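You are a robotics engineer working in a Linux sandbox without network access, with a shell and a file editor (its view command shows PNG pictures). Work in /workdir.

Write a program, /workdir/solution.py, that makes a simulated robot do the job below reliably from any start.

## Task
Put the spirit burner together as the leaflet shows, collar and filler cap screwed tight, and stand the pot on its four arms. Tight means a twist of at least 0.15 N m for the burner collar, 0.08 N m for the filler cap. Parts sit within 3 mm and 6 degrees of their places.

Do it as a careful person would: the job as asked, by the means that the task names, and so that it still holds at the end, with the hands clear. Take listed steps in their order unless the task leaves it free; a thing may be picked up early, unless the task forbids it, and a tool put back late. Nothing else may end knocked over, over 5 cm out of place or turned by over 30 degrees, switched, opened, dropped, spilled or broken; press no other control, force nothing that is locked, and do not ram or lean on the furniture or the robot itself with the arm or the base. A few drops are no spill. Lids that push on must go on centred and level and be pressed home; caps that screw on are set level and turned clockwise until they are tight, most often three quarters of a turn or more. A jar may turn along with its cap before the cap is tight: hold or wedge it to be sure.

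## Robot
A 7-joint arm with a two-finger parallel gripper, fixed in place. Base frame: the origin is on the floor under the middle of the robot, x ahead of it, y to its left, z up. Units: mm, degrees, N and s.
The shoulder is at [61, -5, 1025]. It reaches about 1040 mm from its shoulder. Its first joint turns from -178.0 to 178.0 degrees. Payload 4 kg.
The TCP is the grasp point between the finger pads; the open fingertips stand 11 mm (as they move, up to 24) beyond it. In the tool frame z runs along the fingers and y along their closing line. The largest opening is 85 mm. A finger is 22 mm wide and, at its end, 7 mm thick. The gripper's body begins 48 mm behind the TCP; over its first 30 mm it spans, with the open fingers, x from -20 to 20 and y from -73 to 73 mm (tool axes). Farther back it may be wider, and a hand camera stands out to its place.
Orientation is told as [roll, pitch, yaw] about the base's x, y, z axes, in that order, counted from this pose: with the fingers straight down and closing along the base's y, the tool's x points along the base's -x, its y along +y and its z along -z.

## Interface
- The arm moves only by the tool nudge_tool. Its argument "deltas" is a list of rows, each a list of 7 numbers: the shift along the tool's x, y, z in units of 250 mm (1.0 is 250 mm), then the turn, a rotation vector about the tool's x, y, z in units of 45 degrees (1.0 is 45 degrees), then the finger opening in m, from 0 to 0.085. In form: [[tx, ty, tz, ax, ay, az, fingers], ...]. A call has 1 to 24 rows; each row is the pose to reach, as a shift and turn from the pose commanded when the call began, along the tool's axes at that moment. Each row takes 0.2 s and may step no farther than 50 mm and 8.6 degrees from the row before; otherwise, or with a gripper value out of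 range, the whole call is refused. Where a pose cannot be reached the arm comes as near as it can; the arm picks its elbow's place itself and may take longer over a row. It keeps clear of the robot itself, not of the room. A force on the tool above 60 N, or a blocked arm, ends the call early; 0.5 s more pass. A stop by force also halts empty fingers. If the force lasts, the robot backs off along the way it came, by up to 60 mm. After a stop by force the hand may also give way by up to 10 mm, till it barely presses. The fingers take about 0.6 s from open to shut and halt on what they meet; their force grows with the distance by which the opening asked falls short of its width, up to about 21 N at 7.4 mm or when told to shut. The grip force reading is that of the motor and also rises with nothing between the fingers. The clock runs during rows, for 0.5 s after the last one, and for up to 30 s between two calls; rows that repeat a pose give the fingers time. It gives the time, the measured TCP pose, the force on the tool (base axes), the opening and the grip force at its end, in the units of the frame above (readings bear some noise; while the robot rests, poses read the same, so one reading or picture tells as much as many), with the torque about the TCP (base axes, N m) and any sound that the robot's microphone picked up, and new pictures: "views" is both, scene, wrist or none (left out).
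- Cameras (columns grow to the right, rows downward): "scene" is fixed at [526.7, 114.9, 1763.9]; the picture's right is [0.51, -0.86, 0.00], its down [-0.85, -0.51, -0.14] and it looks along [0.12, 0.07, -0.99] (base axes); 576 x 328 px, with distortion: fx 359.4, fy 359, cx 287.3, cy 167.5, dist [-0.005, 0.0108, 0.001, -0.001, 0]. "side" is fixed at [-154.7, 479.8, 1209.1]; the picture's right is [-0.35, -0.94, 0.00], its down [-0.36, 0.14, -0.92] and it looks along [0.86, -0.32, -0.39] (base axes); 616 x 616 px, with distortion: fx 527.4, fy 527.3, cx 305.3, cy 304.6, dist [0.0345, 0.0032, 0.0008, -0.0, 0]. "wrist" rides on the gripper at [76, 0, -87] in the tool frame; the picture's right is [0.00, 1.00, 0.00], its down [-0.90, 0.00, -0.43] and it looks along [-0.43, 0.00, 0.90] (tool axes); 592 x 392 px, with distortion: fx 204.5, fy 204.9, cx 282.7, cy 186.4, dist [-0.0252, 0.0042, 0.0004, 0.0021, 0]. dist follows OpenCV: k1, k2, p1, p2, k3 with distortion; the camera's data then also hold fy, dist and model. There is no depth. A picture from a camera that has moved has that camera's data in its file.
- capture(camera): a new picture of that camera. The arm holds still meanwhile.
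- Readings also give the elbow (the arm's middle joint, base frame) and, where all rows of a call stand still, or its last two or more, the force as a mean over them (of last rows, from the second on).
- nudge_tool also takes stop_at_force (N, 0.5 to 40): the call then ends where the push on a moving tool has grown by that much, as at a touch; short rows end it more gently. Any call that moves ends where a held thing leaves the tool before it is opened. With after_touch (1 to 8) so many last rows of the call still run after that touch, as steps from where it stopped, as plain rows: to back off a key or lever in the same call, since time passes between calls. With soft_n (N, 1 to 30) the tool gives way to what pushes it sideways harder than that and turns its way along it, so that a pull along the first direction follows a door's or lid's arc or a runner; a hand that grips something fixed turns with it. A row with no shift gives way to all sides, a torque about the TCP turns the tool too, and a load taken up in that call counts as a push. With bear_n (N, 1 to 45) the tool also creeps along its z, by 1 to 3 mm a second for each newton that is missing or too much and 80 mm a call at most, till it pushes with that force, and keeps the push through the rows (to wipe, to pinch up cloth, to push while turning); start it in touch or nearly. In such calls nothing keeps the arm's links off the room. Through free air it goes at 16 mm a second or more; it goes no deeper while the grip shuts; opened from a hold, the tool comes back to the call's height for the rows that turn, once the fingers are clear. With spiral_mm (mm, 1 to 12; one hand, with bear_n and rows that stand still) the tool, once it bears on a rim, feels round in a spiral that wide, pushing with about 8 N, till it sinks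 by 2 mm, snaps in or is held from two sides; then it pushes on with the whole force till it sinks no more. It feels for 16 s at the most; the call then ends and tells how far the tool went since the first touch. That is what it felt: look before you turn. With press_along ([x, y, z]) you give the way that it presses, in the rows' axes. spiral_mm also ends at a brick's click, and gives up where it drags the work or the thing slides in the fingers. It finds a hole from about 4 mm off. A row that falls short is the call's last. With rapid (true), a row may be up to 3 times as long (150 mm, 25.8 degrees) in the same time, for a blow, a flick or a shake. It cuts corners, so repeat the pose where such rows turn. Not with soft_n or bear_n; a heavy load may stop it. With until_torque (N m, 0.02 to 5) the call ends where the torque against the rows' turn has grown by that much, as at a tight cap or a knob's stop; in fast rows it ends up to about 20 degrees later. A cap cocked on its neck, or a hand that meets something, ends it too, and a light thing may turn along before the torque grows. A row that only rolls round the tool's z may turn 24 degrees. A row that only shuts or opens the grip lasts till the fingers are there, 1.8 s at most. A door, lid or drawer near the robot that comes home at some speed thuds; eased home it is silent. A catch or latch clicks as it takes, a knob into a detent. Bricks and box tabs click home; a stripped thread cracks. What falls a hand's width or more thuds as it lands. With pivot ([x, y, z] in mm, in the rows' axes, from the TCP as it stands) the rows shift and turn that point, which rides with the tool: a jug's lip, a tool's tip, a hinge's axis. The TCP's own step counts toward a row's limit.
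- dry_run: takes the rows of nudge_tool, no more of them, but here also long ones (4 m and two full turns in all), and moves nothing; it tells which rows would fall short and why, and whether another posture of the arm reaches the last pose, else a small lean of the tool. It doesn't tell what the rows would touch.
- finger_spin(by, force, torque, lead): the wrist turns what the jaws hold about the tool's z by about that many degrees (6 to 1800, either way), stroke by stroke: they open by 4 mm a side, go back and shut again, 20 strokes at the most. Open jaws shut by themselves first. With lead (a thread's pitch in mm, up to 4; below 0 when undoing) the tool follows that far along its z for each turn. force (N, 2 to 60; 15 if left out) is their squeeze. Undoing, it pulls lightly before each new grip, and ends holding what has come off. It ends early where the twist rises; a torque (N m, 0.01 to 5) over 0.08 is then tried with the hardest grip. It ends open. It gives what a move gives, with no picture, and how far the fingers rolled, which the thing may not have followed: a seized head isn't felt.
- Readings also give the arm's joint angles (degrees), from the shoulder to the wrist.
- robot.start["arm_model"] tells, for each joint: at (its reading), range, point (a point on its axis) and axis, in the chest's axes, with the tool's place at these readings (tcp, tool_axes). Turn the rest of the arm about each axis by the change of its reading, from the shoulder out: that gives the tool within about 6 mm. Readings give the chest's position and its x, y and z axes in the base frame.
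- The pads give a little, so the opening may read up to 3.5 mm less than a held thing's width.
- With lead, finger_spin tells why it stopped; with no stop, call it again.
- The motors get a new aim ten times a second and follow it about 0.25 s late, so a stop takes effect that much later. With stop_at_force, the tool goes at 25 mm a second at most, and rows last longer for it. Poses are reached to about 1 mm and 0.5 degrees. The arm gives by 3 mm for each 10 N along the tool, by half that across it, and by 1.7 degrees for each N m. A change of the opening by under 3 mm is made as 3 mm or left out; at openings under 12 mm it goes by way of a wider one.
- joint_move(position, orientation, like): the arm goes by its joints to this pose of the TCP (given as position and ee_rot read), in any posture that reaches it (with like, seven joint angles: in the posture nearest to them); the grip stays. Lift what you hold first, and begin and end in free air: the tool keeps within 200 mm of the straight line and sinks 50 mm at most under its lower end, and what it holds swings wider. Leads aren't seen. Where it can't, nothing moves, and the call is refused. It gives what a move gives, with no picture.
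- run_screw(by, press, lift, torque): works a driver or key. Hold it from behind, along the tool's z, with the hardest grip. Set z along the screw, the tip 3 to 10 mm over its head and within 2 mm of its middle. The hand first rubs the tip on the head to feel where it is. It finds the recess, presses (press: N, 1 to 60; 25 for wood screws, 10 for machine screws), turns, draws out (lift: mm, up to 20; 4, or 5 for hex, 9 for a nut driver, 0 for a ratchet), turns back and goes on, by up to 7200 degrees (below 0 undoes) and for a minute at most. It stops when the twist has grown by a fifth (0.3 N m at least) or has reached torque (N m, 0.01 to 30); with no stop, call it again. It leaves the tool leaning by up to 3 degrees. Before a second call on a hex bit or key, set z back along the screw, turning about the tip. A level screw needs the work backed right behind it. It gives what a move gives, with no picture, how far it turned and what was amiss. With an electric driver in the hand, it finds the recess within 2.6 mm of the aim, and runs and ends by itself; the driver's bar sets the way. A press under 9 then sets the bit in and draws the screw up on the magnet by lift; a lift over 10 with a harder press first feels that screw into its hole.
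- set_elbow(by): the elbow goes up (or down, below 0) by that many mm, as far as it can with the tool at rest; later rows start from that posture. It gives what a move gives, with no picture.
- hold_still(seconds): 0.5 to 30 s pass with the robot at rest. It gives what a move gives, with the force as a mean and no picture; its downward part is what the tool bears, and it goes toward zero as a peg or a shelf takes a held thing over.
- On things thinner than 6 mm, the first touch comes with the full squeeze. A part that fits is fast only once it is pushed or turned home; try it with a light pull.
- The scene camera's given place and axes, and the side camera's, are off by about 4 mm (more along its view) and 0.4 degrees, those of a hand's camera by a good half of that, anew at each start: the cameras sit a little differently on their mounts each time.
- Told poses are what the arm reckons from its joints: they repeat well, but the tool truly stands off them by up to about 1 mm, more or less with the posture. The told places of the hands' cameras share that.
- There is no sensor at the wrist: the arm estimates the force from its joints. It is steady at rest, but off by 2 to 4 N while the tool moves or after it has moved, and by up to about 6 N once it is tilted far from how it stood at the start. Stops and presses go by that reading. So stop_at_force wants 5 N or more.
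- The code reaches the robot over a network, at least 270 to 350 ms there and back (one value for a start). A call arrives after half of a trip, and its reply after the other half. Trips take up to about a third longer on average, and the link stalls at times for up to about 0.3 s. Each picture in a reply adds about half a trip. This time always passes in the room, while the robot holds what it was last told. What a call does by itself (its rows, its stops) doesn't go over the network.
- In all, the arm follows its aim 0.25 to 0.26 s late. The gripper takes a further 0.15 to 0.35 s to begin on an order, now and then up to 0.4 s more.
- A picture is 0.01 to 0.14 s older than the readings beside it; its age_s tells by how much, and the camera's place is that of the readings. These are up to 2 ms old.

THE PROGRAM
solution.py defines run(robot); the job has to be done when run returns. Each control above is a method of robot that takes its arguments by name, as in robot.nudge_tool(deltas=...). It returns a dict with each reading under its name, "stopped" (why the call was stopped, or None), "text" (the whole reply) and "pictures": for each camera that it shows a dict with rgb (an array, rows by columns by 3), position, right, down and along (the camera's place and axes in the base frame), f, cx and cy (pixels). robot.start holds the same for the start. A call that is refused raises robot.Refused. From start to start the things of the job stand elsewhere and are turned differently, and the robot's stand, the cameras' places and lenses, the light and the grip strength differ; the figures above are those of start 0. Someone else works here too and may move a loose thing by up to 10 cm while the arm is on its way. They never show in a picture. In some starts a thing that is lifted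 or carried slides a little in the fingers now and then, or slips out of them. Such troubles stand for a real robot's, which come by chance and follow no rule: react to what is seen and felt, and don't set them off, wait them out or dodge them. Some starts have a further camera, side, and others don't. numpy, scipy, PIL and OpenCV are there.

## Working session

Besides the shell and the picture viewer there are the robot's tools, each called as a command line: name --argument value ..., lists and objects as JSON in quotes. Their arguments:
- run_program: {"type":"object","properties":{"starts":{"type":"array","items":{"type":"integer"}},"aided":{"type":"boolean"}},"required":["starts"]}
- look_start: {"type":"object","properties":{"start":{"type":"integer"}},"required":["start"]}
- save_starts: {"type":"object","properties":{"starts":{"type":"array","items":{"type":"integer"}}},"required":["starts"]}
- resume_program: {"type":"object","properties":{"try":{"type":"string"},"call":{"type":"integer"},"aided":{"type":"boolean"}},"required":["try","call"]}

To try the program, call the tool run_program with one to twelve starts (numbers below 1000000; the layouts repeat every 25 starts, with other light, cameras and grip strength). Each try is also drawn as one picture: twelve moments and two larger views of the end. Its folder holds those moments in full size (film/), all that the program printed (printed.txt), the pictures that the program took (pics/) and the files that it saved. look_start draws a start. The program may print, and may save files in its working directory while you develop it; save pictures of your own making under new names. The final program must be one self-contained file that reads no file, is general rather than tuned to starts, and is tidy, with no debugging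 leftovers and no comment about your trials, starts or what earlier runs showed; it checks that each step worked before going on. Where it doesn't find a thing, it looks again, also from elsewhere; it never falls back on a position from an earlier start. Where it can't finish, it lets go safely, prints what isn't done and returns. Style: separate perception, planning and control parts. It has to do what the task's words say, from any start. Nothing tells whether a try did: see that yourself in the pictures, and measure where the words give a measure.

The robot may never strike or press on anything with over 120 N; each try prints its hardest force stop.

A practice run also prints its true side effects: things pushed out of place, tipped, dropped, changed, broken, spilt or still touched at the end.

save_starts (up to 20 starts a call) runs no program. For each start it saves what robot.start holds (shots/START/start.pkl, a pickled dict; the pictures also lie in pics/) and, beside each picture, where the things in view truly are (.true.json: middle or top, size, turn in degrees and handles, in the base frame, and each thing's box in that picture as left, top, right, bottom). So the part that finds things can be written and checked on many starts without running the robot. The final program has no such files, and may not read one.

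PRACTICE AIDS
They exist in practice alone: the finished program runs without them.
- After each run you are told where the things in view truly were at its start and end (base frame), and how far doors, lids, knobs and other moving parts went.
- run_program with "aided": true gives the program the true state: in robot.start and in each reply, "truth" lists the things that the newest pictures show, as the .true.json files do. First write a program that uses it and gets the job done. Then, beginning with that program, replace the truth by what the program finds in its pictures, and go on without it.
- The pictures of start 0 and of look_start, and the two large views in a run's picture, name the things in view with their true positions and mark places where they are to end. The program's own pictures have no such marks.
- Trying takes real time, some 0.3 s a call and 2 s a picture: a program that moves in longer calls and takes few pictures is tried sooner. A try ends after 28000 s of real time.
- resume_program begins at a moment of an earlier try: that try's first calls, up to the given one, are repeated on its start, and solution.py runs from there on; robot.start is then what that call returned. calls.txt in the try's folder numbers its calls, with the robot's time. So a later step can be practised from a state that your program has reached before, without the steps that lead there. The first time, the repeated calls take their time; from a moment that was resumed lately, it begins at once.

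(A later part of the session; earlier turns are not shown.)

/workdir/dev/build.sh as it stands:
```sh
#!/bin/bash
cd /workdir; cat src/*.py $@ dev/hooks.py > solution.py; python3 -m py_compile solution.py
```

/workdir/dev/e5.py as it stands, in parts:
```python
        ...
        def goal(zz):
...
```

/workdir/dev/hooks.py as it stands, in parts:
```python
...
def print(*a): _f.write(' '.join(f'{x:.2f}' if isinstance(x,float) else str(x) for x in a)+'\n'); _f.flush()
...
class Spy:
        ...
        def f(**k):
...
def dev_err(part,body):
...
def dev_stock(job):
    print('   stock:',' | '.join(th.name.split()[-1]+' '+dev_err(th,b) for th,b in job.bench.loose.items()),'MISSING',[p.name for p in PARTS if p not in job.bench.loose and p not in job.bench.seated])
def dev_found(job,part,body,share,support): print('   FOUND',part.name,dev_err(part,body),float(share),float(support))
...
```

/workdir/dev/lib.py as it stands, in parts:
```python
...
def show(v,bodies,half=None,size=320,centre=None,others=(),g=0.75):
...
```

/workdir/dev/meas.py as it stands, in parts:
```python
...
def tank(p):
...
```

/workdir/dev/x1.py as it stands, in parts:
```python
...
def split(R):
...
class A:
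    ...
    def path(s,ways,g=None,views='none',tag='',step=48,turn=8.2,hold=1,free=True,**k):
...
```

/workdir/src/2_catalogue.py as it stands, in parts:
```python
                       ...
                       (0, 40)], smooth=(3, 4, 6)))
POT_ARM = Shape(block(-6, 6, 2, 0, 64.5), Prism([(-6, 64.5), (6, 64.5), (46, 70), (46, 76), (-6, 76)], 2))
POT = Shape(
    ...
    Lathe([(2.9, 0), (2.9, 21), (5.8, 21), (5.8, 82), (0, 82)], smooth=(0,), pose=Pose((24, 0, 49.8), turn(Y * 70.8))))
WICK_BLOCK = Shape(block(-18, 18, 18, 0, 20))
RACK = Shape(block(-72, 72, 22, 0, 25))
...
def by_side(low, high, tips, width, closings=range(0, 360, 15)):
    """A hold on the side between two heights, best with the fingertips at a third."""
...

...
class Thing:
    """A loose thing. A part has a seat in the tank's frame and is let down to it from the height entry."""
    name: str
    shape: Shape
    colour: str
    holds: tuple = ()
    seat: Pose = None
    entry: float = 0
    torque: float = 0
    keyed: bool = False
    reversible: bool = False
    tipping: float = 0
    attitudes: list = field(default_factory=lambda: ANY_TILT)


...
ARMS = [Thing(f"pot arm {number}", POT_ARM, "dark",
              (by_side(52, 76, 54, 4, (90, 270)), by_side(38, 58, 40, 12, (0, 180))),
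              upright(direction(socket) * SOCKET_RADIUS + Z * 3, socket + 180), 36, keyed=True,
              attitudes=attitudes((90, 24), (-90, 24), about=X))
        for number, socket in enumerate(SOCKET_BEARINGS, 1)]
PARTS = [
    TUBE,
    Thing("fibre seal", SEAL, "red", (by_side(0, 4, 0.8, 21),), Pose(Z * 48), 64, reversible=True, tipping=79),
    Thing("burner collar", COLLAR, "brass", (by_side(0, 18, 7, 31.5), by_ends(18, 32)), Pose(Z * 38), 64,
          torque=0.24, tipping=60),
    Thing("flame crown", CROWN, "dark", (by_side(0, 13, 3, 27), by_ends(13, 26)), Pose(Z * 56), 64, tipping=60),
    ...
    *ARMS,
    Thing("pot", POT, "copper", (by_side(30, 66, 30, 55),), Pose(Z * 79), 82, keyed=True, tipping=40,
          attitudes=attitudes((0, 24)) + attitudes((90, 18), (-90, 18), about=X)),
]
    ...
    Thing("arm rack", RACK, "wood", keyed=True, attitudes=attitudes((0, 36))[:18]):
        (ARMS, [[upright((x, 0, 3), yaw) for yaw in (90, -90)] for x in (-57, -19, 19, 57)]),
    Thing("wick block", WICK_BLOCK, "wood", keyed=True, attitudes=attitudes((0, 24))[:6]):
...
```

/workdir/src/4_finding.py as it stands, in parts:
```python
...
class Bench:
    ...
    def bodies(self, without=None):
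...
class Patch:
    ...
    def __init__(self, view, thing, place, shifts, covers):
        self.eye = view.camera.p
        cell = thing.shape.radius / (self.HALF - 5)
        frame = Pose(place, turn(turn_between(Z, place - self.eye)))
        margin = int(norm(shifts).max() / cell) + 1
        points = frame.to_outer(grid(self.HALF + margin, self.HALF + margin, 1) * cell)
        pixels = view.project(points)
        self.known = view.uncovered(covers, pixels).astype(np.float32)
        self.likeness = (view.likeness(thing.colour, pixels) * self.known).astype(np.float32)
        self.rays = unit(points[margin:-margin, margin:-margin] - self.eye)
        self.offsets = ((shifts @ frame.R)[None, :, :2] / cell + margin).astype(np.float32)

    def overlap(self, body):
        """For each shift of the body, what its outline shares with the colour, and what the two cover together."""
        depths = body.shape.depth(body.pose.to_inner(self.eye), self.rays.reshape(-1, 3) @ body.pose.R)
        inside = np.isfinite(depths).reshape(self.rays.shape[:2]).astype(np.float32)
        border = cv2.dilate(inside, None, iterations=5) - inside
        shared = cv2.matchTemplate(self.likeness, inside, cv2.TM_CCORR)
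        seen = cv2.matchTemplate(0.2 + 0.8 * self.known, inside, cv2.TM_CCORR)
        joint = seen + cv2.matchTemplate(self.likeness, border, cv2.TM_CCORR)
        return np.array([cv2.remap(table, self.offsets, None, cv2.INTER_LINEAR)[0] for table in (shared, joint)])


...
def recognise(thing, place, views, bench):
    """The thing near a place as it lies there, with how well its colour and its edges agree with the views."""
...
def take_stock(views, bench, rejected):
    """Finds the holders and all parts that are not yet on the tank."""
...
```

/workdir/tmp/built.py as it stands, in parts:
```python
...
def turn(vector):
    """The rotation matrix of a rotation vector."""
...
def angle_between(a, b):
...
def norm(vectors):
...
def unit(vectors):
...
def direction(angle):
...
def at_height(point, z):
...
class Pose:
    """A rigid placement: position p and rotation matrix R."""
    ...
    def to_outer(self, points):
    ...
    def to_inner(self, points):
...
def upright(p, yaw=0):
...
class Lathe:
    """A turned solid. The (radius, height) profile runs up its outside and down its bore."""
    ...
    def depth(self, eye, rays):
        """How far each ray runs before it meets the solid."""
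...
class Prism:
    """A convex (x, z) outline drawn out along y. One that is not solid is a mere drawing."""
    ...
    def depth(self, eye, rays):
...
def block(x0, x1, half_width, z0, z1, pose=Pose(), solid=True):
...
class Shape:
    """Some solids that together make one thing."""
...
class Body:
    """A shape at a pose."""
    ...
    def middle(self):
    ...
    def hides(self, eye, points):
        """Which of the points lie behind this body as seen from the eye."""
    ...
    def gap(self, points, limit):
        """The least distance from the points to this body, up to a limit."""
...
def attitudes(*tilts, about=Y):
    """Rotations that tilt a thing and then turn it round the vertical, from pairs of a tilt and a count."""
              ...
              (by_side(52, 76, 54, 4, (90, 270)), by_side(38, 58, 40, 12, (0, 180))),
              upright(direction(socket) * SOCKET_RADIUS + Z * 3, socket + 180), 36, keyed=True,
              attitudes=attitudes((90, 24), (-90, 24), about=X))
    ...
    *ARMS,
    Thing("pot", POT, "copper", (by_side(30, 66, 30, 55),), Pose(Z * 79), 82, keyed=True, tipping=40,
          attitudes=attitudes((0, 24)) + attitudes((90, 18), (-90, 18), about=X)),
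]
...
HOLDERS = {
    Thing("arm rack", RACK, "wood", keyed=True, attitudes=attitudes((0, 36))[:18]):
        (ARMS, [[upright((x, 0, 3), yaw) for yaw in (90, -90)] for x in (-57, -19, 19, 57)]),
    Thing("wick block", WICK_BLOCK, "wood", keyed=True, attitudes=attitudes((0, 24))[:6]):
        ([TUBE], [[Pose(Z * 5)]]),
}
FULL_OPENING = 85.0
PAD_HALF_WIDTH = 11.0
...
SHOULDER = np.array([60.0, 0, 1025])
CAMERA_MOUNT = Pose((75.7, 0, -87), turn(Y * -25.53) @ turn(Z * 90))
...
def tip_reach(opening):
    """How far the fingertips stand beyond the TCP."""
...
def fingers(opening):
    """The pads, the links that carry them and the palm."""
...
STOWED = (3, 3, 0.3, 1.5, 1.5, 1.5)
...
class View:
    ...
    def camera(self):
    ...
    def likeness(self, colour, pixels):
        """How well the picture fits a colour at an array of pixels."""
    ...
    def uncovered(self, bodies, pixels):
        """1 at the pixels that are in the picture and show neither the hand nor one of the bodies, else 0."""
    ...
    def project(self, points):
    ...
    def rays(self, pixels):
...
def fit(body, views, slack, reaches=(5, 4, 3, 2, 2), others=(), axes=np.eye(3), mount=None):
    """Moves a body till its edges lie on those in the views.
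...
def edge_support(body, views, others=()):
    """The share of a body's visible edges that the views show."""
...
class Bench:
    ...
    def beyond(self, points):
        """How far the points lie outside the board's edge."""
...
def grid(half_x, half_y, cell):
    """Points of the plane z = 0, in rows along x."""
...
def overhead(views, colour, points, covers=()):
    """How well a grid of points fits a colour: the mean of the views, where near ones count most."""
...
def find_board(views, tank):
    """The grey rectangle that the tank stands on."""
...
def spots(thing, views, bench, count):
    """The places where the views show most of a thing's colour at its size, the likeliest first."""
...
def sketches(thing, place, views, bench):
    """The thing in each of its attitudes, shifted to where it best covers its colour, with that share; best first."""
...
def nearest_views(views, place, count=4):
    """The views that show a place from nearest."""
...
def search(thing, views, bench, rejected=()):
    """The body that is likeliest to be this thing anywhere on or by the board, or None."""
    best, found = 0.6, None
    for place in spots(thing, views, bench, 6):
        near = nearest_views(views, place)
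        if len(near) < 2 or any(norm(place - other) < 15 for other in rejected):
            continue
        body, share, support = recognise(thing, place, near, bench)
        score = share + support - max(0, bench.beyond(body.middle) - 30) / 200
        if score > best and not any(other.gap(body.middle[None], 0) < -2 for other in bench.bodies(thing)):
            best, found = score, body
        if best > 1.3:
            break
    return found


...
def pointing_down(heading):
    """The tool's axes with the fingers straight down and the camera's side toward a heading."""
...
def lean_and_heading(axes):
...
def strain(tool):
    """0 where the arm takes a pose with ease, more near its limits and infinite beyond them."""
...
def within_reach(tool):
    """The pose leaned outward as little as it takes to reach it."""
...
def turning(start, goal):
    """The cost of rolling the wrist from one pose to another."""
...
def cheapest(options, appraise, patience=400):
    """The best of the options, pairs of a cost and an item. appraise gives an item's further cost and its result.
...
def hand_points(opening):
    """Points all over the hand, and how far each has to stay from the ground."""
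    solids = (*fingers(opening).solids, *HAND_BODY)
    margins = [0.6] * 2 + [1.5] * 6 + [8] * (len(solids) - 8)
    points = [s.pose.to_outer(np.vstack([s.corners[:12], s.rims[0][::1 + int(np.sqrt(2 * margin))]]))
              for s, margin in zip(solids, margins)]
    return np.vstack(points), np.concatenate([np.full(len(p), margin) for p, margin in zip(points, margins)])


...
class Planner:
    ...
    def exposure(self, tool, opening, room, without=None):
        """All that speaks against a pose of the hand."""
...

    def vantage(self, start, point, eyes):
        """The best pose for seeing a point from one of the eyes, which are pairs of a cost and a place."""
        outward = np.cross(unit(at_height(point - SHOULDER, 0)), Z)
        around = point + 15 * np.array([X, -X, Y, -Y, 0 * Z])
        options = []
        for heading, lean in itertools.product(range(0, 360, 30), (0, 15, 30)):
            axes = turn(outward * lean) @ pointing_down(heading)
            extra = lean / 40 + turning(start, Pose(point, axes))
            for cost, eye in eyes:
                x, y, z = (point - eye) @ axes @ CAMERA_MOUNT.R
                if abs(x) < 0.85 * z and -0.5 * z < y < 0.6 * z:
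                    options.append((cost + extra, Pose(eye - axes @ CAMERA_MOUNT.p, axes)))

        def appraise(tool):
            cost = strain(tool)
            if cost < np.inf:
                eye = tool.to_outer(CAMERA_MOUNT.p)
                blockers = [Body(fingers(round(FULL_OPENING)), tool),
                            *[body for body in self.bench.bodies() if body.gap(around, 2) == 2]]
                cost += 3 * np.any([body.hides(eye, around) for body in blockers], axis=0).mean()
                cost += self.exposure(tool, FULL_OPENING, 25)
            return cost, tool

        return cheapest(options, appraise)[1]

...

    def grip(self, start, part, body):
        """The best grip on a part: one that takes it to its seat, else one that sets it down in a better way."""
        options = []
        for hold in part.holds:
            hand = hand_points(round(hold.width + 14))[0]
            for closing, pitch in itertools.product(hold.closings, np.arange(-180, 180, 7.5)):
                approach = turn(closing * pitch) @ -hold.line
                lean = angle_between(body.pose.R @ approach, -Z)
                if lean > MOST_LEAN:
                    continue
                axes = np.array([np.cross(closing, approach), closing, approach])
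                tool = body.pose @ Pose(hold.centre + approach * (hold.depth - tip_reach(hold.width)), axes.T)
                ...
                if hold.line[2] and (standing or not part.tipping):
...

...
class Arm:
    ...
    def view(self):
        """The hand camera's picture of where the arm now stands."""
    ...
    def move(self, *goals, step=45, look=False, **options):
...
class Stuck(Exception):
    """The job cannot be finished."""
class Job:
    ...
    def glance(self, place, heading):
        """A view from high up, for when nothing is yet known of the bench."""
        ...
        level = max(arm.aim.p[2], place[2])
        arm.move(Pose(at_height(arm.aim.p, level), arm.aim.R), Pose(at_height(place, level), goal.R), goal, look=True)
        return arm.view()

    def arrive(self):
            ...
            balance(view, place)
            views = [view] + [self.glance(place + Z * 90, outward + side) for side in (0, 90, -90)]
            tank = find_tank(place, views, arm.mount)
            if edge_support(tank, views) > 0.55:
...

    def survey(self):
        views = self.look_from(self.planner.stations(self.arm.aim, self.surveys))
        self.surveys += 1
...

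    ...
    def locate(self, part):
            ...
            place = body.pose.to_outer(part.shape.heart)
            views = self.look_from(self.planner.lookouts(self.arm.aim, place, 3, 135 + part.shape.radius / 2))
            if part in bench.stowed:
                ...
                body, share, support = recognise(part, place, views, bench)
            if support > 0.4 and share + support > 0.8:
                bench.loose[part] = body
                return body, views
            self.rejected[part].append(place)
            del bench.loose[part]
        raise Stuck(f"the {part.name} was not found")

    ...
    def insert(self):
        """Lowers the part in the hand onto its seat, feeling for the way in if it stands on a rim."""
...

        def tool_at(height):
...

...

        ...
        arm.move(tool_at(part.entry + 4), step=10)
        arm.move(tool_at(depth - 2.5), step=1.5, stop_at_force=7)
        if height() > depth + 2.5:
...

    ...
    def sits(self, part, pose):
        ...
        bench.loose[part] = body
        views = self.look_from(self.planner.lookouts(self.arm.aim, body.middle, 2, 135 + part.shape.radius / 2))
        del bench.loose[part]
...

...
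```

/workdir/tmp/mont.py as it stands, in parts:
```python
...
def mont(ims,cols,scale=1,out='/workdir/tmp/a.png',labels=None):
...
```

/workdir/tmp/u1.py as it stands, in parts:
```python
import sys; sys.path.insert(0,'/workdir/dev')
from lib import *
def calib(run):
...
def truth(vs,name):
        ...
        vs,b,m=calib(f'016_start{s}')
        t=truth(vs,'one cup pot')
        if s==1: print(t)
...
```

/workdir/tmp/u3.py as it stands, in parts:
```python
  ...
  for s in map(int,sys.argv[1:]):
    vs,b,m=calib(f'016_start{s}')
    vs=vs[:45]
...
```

View /workdir/tmp/a.png

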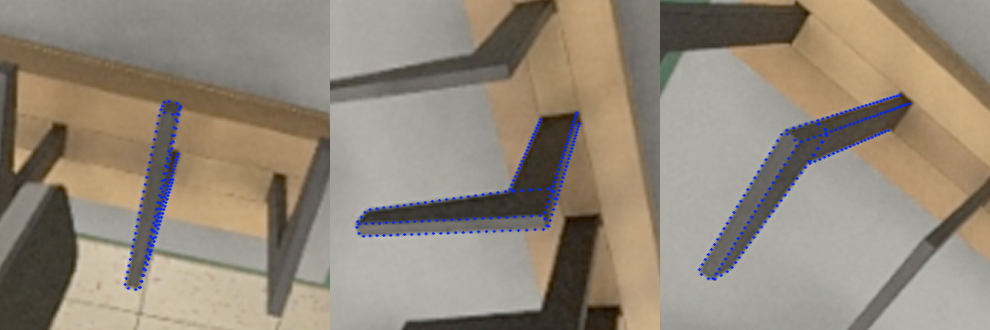

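```bash
cd /workdir && python3 - <<'E'
def sub(p,*pairs):
    s=open(p).read()
    for a,b in zip(pairs[::2],pairs[1::2]):
        assert s.count(a)==1,(p,a,s.count(a)); s=s.replace(a,b)
    open(p,'w').write(s)
open('dev/ed.py','w').write('''def sub(p,*pairs):
    p='/workdir/src/'+[f for f in __import__('os').listdir('/workdir/src') if f.startswith(str(p))][0]
    s=open(p).read()
    for a,b in zip(pairs[::2],pairs[1::2]):
        assert s.count(a)==1,(p,a,s.count(a)); s=s.replace(a,b)
    open(p,'w').write(s)
def span(p,a,b,new):
    p='/workdir/src/'+[f for f in __import__('os').listdir('/workdir/src') if f.startswith(str(p))][0]
    s=open(p).read(); i=s.index(a); j=s.index(b,i+1) if b else len(s); open(p,'w').write(s[:i]+new+s[j:])
''')
sub('src/2_catalogue.py',
"POT_ARM = Shape(block(-6, 6, 2, 0, 64.5), Prism([(-6, 64.5), (6, 64.5), (46, 70), (46, 76), (-6, 76)], 2))",
"POT_ARM = Shape(block(-5.9, 5.9, 1.9, 0, 63.5), Prism([(-5.9, 63.5), (5.9, 63.5), (45.9, 68.7), (45.9, 75), (-5.9, 75)], 1.9))",
"WICK_BLOCK =","POT_MOUTH = Shape(Lathe([(0, 66), (25.5, 66), (25.5, 66.3), (0, 66.3)]))\nWICK_BLOCK =",
"[[upright((x, 0, 3), yaw) for yaw in (90, -90)] for x in (-57, -19, 19, 57)]","[[upright((x, 0, 5), yaw) @ Pose(R=turn(Y * 2)) for yaw in (90, -90)] for x in (-57, -19, 19, 57)]",
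"by_side(52, 76, 54, 4, (90, 270))","by_side(51, 75, 53, 4, (90, 270))",
"    tipping: float = 0\n","    tipping: float = 0\n    blank: Shape = None\n",
"keyed=True, tipping=40,\n","keyed=True, tipping=40, blank=POT_MOUTH,\n",
"by_side(30, 66, 30, 55)","by_side(34, 66, 34, 55)")
sub('src/4_finding.py',
"        self.eye = view.camera.p\n","        self.eye, self.blank = view.camera.p, thing.blank\n",
"""        depths = body.shape.depth(body.pose.to_inner(self.eye), self.rays.reshape(-1, 3) @ body.pose.R)
        inside = np.isfinite(depths).reshape(self.rays.shape[:2]).astype(np.float32)
""","""        sight = body.pose.to_inner(self.eye), self.rays.reshape(-1, 3) @ body.pose.R
        inside = body.shape.depth(*sight) < (self.blank.depth(*sight) if self.blank else np.inf)
        inside = inside.reshape(self.rays.shape[:2]).astype(np.float32)
""")
E
cd tmp; cat > u12.py <<'E'
from u3 import *
def tr(vs,part,body):
    nm={'pot':'one cup pot'}.get(part.name,'pot arm' if part in ARMS else part.name)
    ts=[t for v in vs for t in v.r['truth'] or [] if t['name']==nm and 'tilt' in t]
    return min(ts,key=lambda t:norm(body.middle-t['centre']))
for s in map(int,sys.argv[1:]):
    vs,b,m=calib(f'016_start{s}'); sv=[v for v in vs if v.tag=='survey'][:8]
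    take_stock(sv,b,collections.defaultdict(list)); out=[]
    for part in PARTS[:8]+PARTS[-1:]:
        if part not in b.loose: out.append('MISSING '+part.name); continue
        body=b.loose[part]; e0=norm(body.middle-tr(sv,part,body)['centre']); views=[v for v in vs if v.tag=='locate '+part.name][:3]
        if not views: continue
        if part in b.stowed: o=b.bodies(part); sh,su=1,edge_support(fit(body,views,STOWED,(4,3,2,2),o),views,o)
        else: body,sh,su=recognise(part,body.pose.to_outer(part.shape.heart),views,b)
        t=tr(views+sv,part,body); e=body.middle-t['centre']
        out.append(f"{part.name[-5:]} {e0:.0f}>{norm(e[:2]):.1f},{e[2]:.0f} {sh:.2f} {su:.2f}"+(f" t{body.pose.tilt:.0f}/{t['tilt']}" if abs(body.pose.tilt-t['tilt'])>1.5 else ''))
    print(s,'|'.join(out).replace('0.','.'))
E
(python3 u12.py 1 3 4 5 8 10 > o1 &  python3 u12.py 13 17 19 23 24 > o2; wait); cat o1 o2
```

```text
1  tube 0>.5,0 1.00 .74 t2/0| seal 1>.3,-0 .67 .82|ollar 1>1.1,-0 .85 .80|crown 1>.7,0 .75 .70|r cap 1>.9,-1 .93 .86|guard 1>.6,-0 .74 .82|uffer 2>.9,-0 .80 .77|arm 1 1>.8,-1 1.00 .81|pot 0>5.5,-0 .35 .54
3  tube 1>.8,-0 1.00 .79| seal 0>.6,2 .71 .83 t61/59|ollar 1>.3,0 .87 .79|crown 1>.4,0 .76 .87|r cap 1>.3,-0 .94 .85|guard 0>3.6,9 .37 .09 t30/0|uffer 0>.2,-0 .86 .84|arm 1 1>.5,0 1.00 .82|pot 0>.6,-0 .48 .75
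4  tube 0>.3,0 1.00 .78| seal 1>.3,-0 .89 .93|ollar 1>.5,0 .88 .68|crown 1>.6,0 .71 .82|r cap 1>.3,-0 .92 .85|guard 1>.7,-0 .73 .85|uffer 0>.2,-0 .81 .73|arm 1 1>.3,-0 1.00 .80|pot 0>.9,0 .49 .72
5  tube 1>1.1,0 1.00 .83| seal 1>1.0,-0 .86 .94|ollar 2>1.3,-0 .87 .83|crown 1>1.4,0 .75 .86|r cap 2>1.5,-0 .86 .78|guard 1>1.2,-0 .67 .86|uffer 2>1.6,-0 .72 .79|arm 1 1>.9,0 1.00 .80|pot 1>.4,-0 .45 .75
8  tube 0>.3,-0 1.00 .76| seal 0>.4,-0 .89 .94|ollar 1>.3,-0 .84 .81|crown 0>.2,0 .76 .86|r cap 0>.4,-0 .94 .89|guard 1>.6,-0 .77 .80|uffer 2>.4,0 .77 .65|arm 1 1>.8,-0 1.00 .81|pot 1>4.7,0 .31 .56
10  tube 2>1.4,1 1.00 .79| seal 1>1.1,1 .72 .85|ollar 2>1.6,1 .86 .82|crown 2>1.1,1 .73 .88|r cap 2>1.6,0 .87 .77|guard 1>1.3,1 .74 .77|uffer 1>1.0,1 .71 .79|MISSING pot arm 1|pot 65>71.9,1 .30 .55
13  tube 1>.7,-0 1.00 .77| seal 1>.6,-0 .78 .88|ollar 1>.7,0 .90 .63|crown 1>.8,0 .66 .83|r cap 1>.7,-0 .96 .86|guard 1>.9,-0 .65 .80|uffer 3>.5,-0 .70 .66|arm 1 191>168.2,-40 .17 .11 t85/2|pot 1>71.0,-0 .40 .59
17  tube 0>.6,0 1.00 .77| seal 1>.8,0 .72 .81|ollar 1>1.2,-0 .87 .80|crown 1>1.2,0 .78 .69|r cap 1>.7,-0 .93 .75|guard 2>1.5,-0 .75 .81|uffer 1>1.5,-0 .71 .74|arm 1 1>.9,-0 1.00 .69|pot 0>.2,-0 .49 .58
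19  tube 1>.7,-0 1.00 .73| seal 0>.3,1 .70 .79|ollar 0>.4,-0 .86 .77|crown 0>.1,0 .74 .69|r cap 1>.5,-1 .93 .86|guard 1>.5,-0 .68 .78|uffer 1>.4,-0 .89 .80|arm 1 1>.6,-1 1.00 .77|pot 1>4.0,-0 .34 .57
23  tube 1>.3,1 1.00 .75| seal 1>.5,0 .79 .89|ollar 216>197.0,-12 .00 .00|crown 1>.2,1 .82 .84|r cap 1>.8,0 .81 .76|guard 1>.7,0 .61 .88|uffer 1>.2,0 .85 .80|arm 1 1>.8,-0 1.00 .77|pot 1>.6,0 .45 .73
24  tube 1>.4,0 1.00 .78| seal 0>.6,-0 .82 .88|ollar 1>.5,-0 .85 .84|crown 5>.3,-0 .72 .67 t93/89|r cap 1>.8,-0 .93 .85|guard 1>.4,-0 .60 .84|uffer 1>.6,-0 .84 .81|arm 1 1>.6,0 1.00 .75|pot 1>4.0,0 .34 .60
```

```bash
cd /workdir/tmp; cat > u13.py <<'E'
from u3 import *
ims=[]
for s in (10,13,23):
    vs,b,m=calib(f'016_start{s}'); sv=[v for v in vs if v.tag=='survey'][:8]
    take_stock(sv,b,collections.defaultdict(list))
    rack=list(HOLDERS)[0]; th=rack if s!=23 else PARTS[2]; t=truth(sv,th.name); print(s,t['centre'],t['yaw'])
    for pl in spots(th,sv,b,4):
        near=nearest_views(sv,pl)
        if len(near)>1: body,sh,su=recognise(th,pl,near,b); print('  ',pl.round(),len(near),body.middle.round(),round(body.pose.yaw),round(body.pose.tilt),round(sh,2),round(su,2))
    near=nearest_views(sv,np.array(t['centre'],float)); ims.append(show(near[0],[b.loose[th]],half=90,centre=np.array(t['centre'],float),size=300))
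    if s!=23:
        v=[v for v in vs if v.tag=='locate pot'][1]; px=np.dstack(np.meshgrid(np.arange(592.),np.arange(392.)))
        c=np.array(truth(sv,'one cup pot')['centre'],float)
        ims.append(show(v,[],half=90,centre=c,size=300)); l=v.likeness('copper',px); v.rgb=np.dstack([l*255]*3).astype(np.uint8); ims.append(show(v,[],half=90,centre=c,size=300))
mont(ims,4)
E
python3 u13.py
```

```text
10 [654.0, -4.0, 749.0] -45.0
   [485. 444. 750.] 4 [479. 482. 747.] 46 5 0.45 0.42
   [328. 284. 750.] 4 [324. 325. 748.] 46 3 0.43 0.38
13 [654.0, 67.0, 749.0] -45.0
   [427. 458. 749.] 4 [388. 459. 751.] 45 3 0.46 0.39
   [342. 373. 749.] 4 [322. 395. 743.] 45 5 0.4 0.31
   [819. 203. 749.] 3 [827. 174. 764.] 105 2 0.1 0.13Traceback (most recent call last):
  File "/workdir/tmp/u13.py", line 10, in <module>
    near=nearest_views(sv,np.array(t['centre'],float)); ims.append(show(near[0],[b.loose[th]],half=90,centre=np.array(t['centre'],float),size=300))
                                                                                 ~~~~~~~^^^^
KeyError: Thing(name='arm rack', shape=<built.Shape object at 0x7f10daebf850>, colour='wood', holds=(), seat=None, entry=0, torque=0, keyed=True, reversible=False, tipping=0, blank=None, attitudes=[array([[1., 0., 0.],
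       [0., 1., 0.],
       [0., 0., 1.]]), array([[ 0.98, -0.17,  0.  ],
       [ 0.17,  0.98,  0.  ],
       [ 0.  ,  0.  ,  1.  ]]), array([[ 0.94, -0.34,  0.  ],
       [ 0.34,  0.94,  0.  ],
       [ 0.  ,  0.  ,  1.  ]]), array([[ 0.87, -0.5 ,  0.  ],
       [ 0.5 ,  0.87,  0.  ],
       [ 0.  ,  0.  ,  1.  ]]), array([[ 0.77, -0.64,  0.  ],
       [ 0.64,  0.77,  0.  ],
       [ 0.  ,  0.  ,  1.  ]]), array([[ 0.64, -0.77,  0.  ],
       [ 0.77,  0.64,  0.  ],
       [ 0.  ,  0.  ,  1.  ]]), array([[ 0.5 , -0.87,  0.  ],
       [ 0.87,  0.5 ,  0.  ],
       [ 0.  ,  0.  ,  1.  ]]), array([[ 0.34, -0.94,  0.  ],
       [ 0.94,  0.34,  0.  ],
       [ 0.  ,  0.  ,  1.  ]]), array([[ 0.17, -0.98,  0.  ],
       [ 0.98,  0.17,  0.  ],
       [ 0.  ,  0.  ,  1.  ]]), array([[ 0., -1.,  0.],
       [ 1.,  0.,  0.],
       [ 0.,  0.,  1.]]), array([[-0.17, -0.98,  0.  ],
       [ 0.98, -0.17,  0.  ],
       [ 0.  ,  0.  ,  1.  ]]), array([[-0.34, -0.94,  0.  ],
       [ 0.94, -0.34,  0.  ],
       [ 0.  ,  0.  ,  1.  ]]), array([[-0.5 , -0.87,  0.  ],
       [ 0.87, -0.5 ,  0.  ],
       [ 0.  ,  0.  ,  1.  ]]), array([[-0.64, -0.77,  0.  ],
       [ 0.77, -0.64,  0.  ],
       [ 0.  ,  0.  ,  1.  ]]), array([[-0.77, -0.64,  0.  ],
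       [ 0.64, -0.77,  0.  ],
       [ 0.  ,  0.  ,  1.  ]]), array([[-0.87, -0.5 ,  0.  ],
       [ 0.5 , -0.87,  0.  ],
       [ 0.  ,  0.  ,  1.  ]]), array([[-0.94, -0.34,  0.  ],
       [ 0.34, -0.94,  0.  ],
       [ 0.  ,  0.  ,  1.  ]]), array([[-0.98, -0.17,  0.  ],
       [ 0.17, -0.98,  0.  ],
       [ 0.  ,  0.  ,  1.  ]])])
```

View /workdir/tmp/a.png

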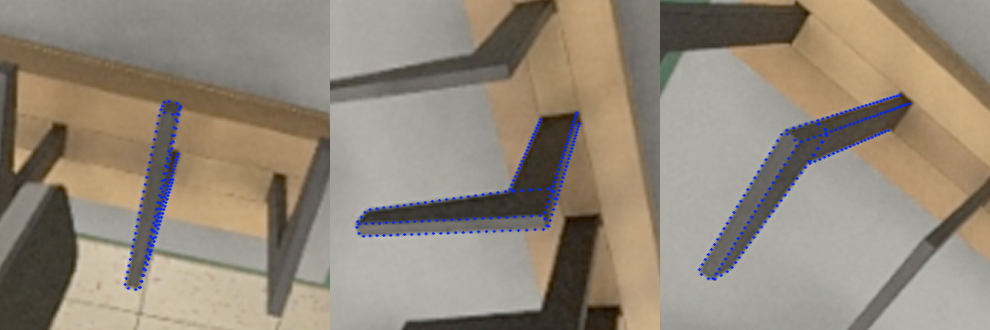

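```bash
cd /workdir/tmp; cat > u13.py <<'E'
from u3 import *
ims=[]
for s in (10,13,23):
    vs,b,m=calib(f'016_start{s}'); sv=[v for v in vs if v.tag=='survey'][:8]; cal=[v for v in vs if v.tag=='cal'][-4:]
    b2=find_board(cal+sv,b.tank)
    print(s,b.board.pose.p,b.board.pose.yaw,b2.pose.p,b2.pose.yaw,edge_support(b.board,cal),edge_support(b2,cal))
    pts=b.tank.pose.p+grid(500,500,3); ims+=[np.dstack([overhead(x,'grey',pts)*255]*3).astype(np.uint8)[:330,:330] for x in(cal,cal+sv)]
    if s!=23:
        v=[v for v in vs if v.tag=='locate pot'][1]; px=np.dstack(np.meshgrid(np.arange(592.),np.arange(392.)))
        c=np.array(truth(sv,'one cup pot')['centre'],float)
        l=v.likeness('copper',px); v.rgb=np.dstack([l*255]*3).astype(np.uint8); ims.append(show(v,[],half=90,centre=c,size=330))
mont(ims,3)
E
python3 u13.py 2>&1 | cut -c1-200 | tail
```

```text
10 [595.21 184.09 737.68] 135.0311814473724 [594.99 184.25 737.68] 135.02270396789322 0.7290616119737253 0.725287753657185
13 [593.25 253.87 736.91] 134.941196485601 [593.87 253.98 736.91] 134.9087374715525 0.6414295233567601 0.6076198645629922
23 [522.64 325.54 737.33] 135.03842996367385 [522.81 325.94 737.33] 135.03867249820226 0.7179568516906374 0.6976520048680879
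```

View /workdir/tmp/a.png

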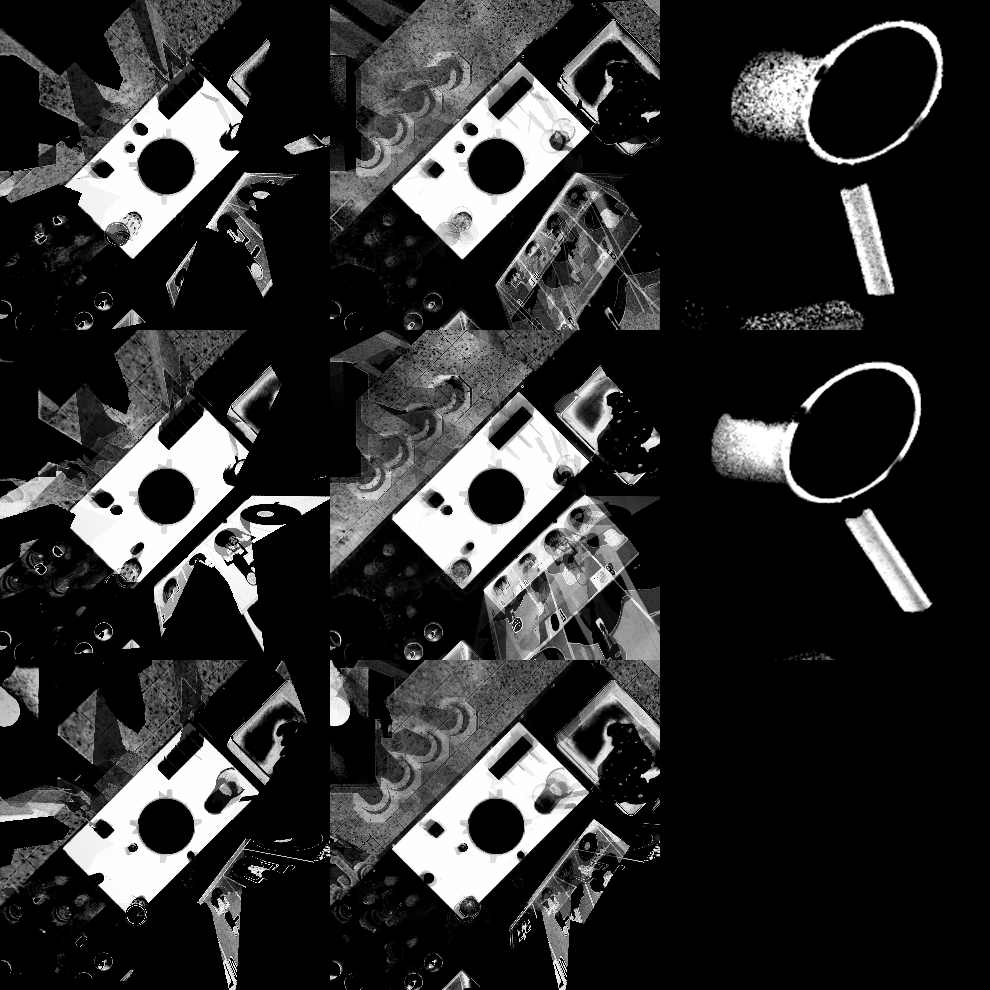

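```bash
cd /workdir/tmp; cat > u13.py <<'E'
from u3 import *
rack=list(HOLDERS)[0]
for s in (10,13,23):
    vs,b,m=calib(f'016_start{s}'); sv=[v for v in vs if v.tag=='survey'][:8]
    th=rack if s!=23 else PARTS[2]; t=truth(sv,th.name); print(s,t['centre'],t['yaw'])
    for pl in spots(th,sv,b,4):
        near=nearest_views(sv,pl)
        if len(near)>1: body,sh,su=recognise(th,pl,near,b); print('  ',pl.round(),len(near),body.middle.round(),round(body.pose.yaw),round(body.pose.tilt),round(sh,2),round(su,2))
    take_stock(sv,b,collections.defaultdict(list)); print({k.name[-6:]:v.middle.round().tolist() for k,v in b.loose.items() if k in HOLDERS or k is th or k is PARTS[-1]})
    if s!=23:
        pv=[v for v in vs if v.tag=='locate pot'][:3]; t=truth(sv,'one cup pot'); c=upright(t['centre'],t['yaw']).to_outer((-35.5,0,-8))
        print('  pot',t['yaw'],[(round(sh,2),round(x.pose.yaw),round(x.pose.tilt)) for sh,x in sketches(PARTS[-1],c,pv,b)[:6]])
E
python3 u13.py 2>&1 | cut -c1-250 | tail -24
```

```text
10 [654.0, -4.0, 749.0] -45.0
   [433. 214. 750.] 3 [405. 172. 756.] 49 1 0.31 0.31
   [488. 447. 750.] 4 [479. 482. 747.] 46 5 0.45 0.42
{'m rack': [479.0, 482.0, 747.0], ' block': [432.0, 213.0, 748.0], 'pot': [839.0, 125.0, 779.0]}
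  pot -128.0 [(np.float64(0.33), -135, 0), (np.float64(0.31), -120, 0), (np.float64(0.28), 60, 0), (np.float64(0.28), 75, 0), (np.float64(0.27), 45, 0), (np.float64(0.27), 90, 0)]
13 [654.0, 67.0, 749.0] -45.0
   [432. 282. 749.] 4 [391. 245. 749.] 46 0 0.26 0.24
   [819. 203. 749.] 3 [816. 173. 768.] 74 2 0.12 0.18
{' block': [432.0, 282.0, 747.0], 'pot': [799.0, 177.0, 778.0]}
  pot -113.0 [(np.float64(0.4), 15, 0), (np.float64(0.4), 75, 0), (np.float64(0.4), 60, 0), (np.float64(0.4), 0, 0), (np.float64(0.4), 45, 0), (np.float64(0.4), 30, 0)]
23 [338.0, 498.0, 746.0] 144.0
   [412. 696. 734.] 2 [411. 701. 738.] -155 94 0.64 0.49
   [807. 378. 734.] 2 [823. 380. 738.] 10 30 0.38 0.58
   [333. 639. 734.] 3 [340. 638. 751.] -129 115 0.48 0.53
{'m rack': [583.0, 138.0, 750.0], ' block': [361.0, 354.0, 747.0], 'pot': [722.0, 277.0, 778.0], 'collar': [411.0, 701.0, 738.0]}
```

```bash
cd /workdir/tmp; cat > u13.py <<'E'
from u3 import *
rack=list(HOLDERS)[0]; ims=[]
for s in (10,23):
    vs,b,m=calib(f'016_start{s}'); sv=[v for v in vs if v.tag=='survey'][:8]
    th=rack if s!=23 else PARTS[2]; t=truth(sv,th.name); print(s,t['centre'],[(pl.round().tolist(),len(nearest_views(sv,pl))) for pl in spots(th,sv,b,6)])
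    for v in sv:
        px=np.dstack(np.meshgrid(np.arange(592.),np.arange(392.))); im=np.ascontiguousarray(v.rgb[...,::-1])*(0.4+0.6*v.uncovered((),px)[...,None]); im=im.astype(np.uint8)
        cv2.circle(im,tuple(v.project(np.array(t['centre'],float)).astype(int)),14,(0,0,255),2); ims.append(cv2.resize(im,None,fx=.5,fy=.5,interpolation=cv2.INTER_AREA))
mont(ims,4)
E
python3 u13.py 2>&1 | cut -c1-350 | tail -24
```

```text
10 [654.0, -4.0, 749.0] [([658.0, -3.0, 750.0], 1), ([433.0, 214.0, 750.0], 3), ([488.0, 447.0, 750.0], 4)]
23 [338.0, 498.0, 746.0] [([339.0, 498.0, 746.0], 1), ([412.0, 696.0, 734.0], 2), ([807.0, 378.0, 734.0], 2), ([333.0, 639.0, 734.0], 3), ([183.0, 489.0, 734.0], 1), ([725.0, 259.0, 746.0], 4)]
```

View /workdir/tmp/a.png

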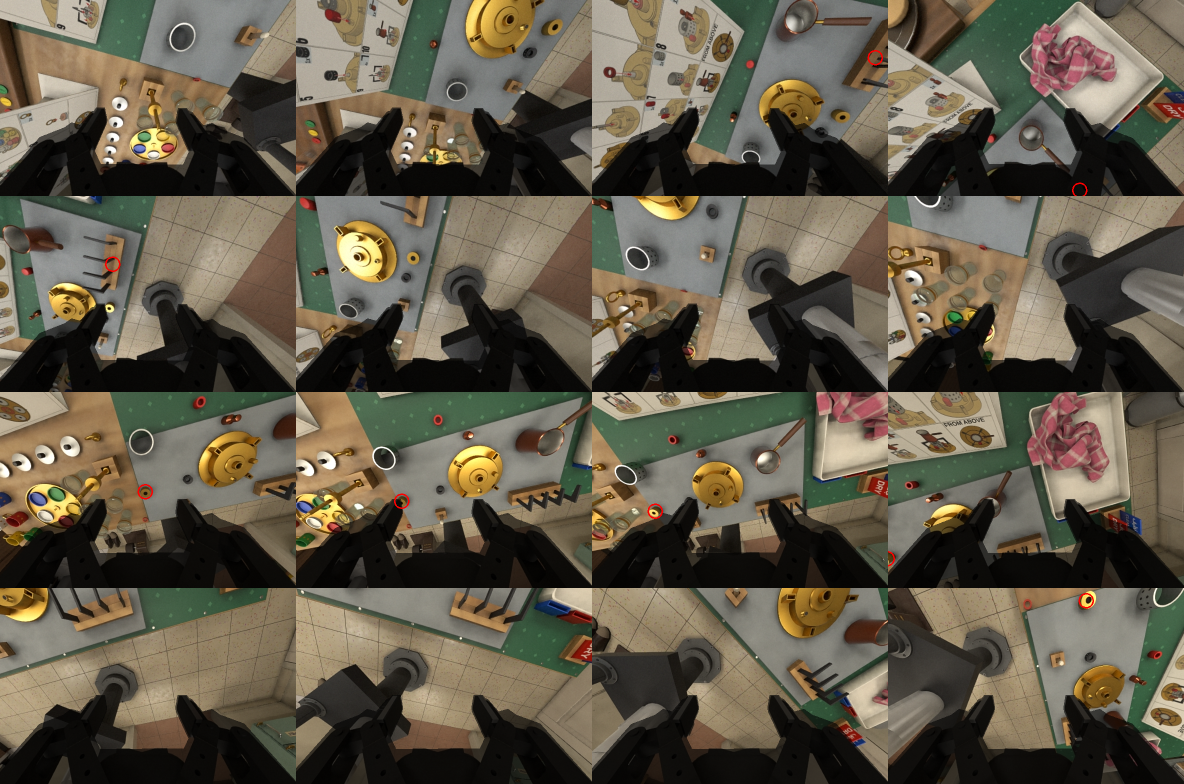

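```bash
cd /workdir && cat > tmp/ed1.py <<'E'
import sys; sys.path.insert(0,'/workdir/dev')
from ed import *
sub(2,"attitudes=attitudes((0, 24)) + attitudes((90, 18), (-90, 18), about=X))","attitudes=attitudes((0, 72)) + attitudes((95, 30), (-95, 30), about=X))")
span(5,"    def vantage(","    def grip(",'''    def vantage(self, start, point, size, eyes):
        """The best pose for seeing all within a size of a point from one of the eyes, pairs of a cost and a place."""
        outward = np.cross(unit(at_height(point - SHOULDER, 0)), Z)
        around = point + size * np.array([X, -X, Y, -Y, 0 * Z])
        options = []
        for heading, lean in itertools.product(range(0, 360, 30), (0, 15, 30)):
            axes = turn(outward * lean) @ pointing_down(heading)
            extra = lean / 40 + turning(start, Pose(point, axes))
            for cost, eye in eyes:
                x, y, z = (point - eye) @ axes @ CAMERA_MOUNT.R
                if abs(x) < 0.85 * z and 1.6 * size - 0.7 * z < y < 0.6 * z:
                    options.append((cost + extra, Pose(eye - axes @ CAMERA_MOUNT.p, axes)))

        def appraise(tool):
            cost = strain(tool)
            if cost < np.inf:
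                eye = tool.to_outer(CAMERA_MOUNT.p)
                blockers = [Body(fingers(round(FULL_OPENING)), tool),
                            *[body for body in self.bench.bodies() if body.gap(around, 2) == 2]]
                cost += 3 * np.any([body.hides(eye, around) for body in blockers], axis=0).mean()
                cost += self.exposure(tool, FULL_OPENING, 25)
            return cost, tool

        return cheapest(options, appraise)[1]

    def lookouts(self, start, body, count):
        """Poses that show a body from near by and from different sides."""
        point, size = body.middle, max(15, 0.6 * body.shape.radius)
        rays = [turn(Z * side) @ turn(Y * slant) @ Z for slant in (20, 36) for side in range(0, 360, 30)] + [Z]
        chosen, poses = [], []
        for _ in range(count):
            eyes = []
            for ray, rise in itertools.product(rays, (0, 40, 90)):
                apart = min([angle_between(ray, other) for other in chosen] or [20 + angle_between(ray, Z)])
                eyes.append((max(0, 55 - apart) / 15 + rise / 50, point + ray / ray[2] * (118 + 1.6 * size + rise)))
            tool = self.vantage(poses[-1] if poses else start, point, size, eyes)
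            if tool is not None:
                poses.append(tool)
                chosen.append(unit(tool.to_outer(CAMERA_MOUNT.p) - point))
        return poses

    def stations(self, round_number):
        """Two rows of poses that show the board and its edges from above, other ones in each round."""
        board = self.bench.board.pose
        if board.to_inner(SHOULDER)[1] > 0:
            board = board @ upright(0 * Z, 180)
        shift, swing = ((0, 0), (40, 25), (-40, -25))[round_number % 3]
        row, axes = np.array([-230, -80, 80, 230]) + shift, pointing_down(board.yaw + 90 + swing)
        eyes = [(x, -75, 300) for x in row[::-1]] + [(x, 135, 300) for x in row]
        return [within_reach(Pose(board.to_outer(eye) - axes @ CAMERA_MOUNT.p, axes)) for eye in eyes]

''')
sub(5,'''    return np.vstack(points), np.concatenate([np.full(len(p), margin) for p, margin in zip(points, margins)])
''','''    tips = itertools.product((-PAD_HALF_WIDTH, PAD_HALF_WIDTH), (-opening / 2 - 4, opening / 2 + 4), [tip_reach(opening)])
    points[0] = np.vstack([points[0], list(tips)])
    return np.vstack(points), np.concatenate([np.full(len(p), margin) for p, margin in zip(points, margins)])
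''')
sub(4,'''        if len(near) < 2 or any(norm(place - other) < 15 for other in rejected):
            continue
''','''        if len(near) < 2:
            continue
''','''        score = share + support - max(0, bench.beyond(body.middle) - 30) / 200
''','''        doubts = sum(norm(body.middle - other) < 20 for other in rejected)
        score = share + support - max(0, bench.beyond(body.middle) - 30) / 200 - 0.2 * doubts
''')
sub(8,'''        arm.move(Pose(at_height(arm.aim.p, level), arm.aim.R), Pose(at_height(place, level), goal.R), goal, look=True)
        return arm.view()
''','''        above = [Pose(at_height(end.p, level), pointing_down(lean_and_heading(end.R)[1])) for end in (arm.aim, goal)]
        arm.move(*map(within_reach, above), goal, look=True)
        return arm.view()
''','''            views = [view] + [self.glance(place + Z * 90, outward + side) for side in (0, 90, -90)]
''','''            views = [view] + [self.glance(place + Z * 200 + direction(outward + side) * 110, outward) for side in (90, -90)]
            views += [self.glance(place + Z * 90, outward + side) for side in (0, 90, -90)]
''',"self.planner.stations(self.arm.aim, self.surveys)","self.planner.stations(self.surveys)",
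"self.planner.lookouts(self.arm.aim, place, 3, 135 + part.shape.radius / 2)","self.planner.lookouts(self.arm.aim, body, 3)",
"self.planner.lookouts(self.arm.aim, body.middle, 2, 135 + part.shape.radius / 2)","self.planner.lookouts(self.arm.aim, body, 2)",
"            self.rejected[part].append(place)\n","            self.rejected[part].append(bench.loose.pop(part).middle)\n",
"            del bench.loose[part]\n        raise Stuck(f\"the {part.name} was not found\")","        raise Stuck(f\"the {part.name} was not found\")",
"if support > 0.4 and share + support > 0.8:","if support > 0.42 and share + support > 0.85:",
"arm.move(tool_at(depth - 2.5), step=1.5, stop_at_force=7)","arm.move(tool_at(depth - 2.5 - 3 * (part in ARMS)), step=1.5, stop_at_force=7)")
sub(2,"SOCKET_RADIUS + Z * 3","SOCKET_RADIUS + Z * 5","Pose(Z * 79), 82","Pose(Z * 80), 83")
E
python3 tmp/ed1.py && python3 - <<'E'
s=open('/workdir/dev/hooks.py').read()
s=s.replace('''    print('   stock:',' | '.join(th.name.split()[-1]+' '+dev_err(th,b) for th,b in job.bench.loose.items()),''','''    print('   stock:',' | '.join(th.name.split()[-1]+' '+dev_err(th,b) for th,b in job.bench.loose.items() if '!' in dev_err(th,b) or not TRUTH),''')
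open('/workdir/dev/hooks.py','w').write(s)
E
dev/build.sh && echo ok
```

```text
ok
```

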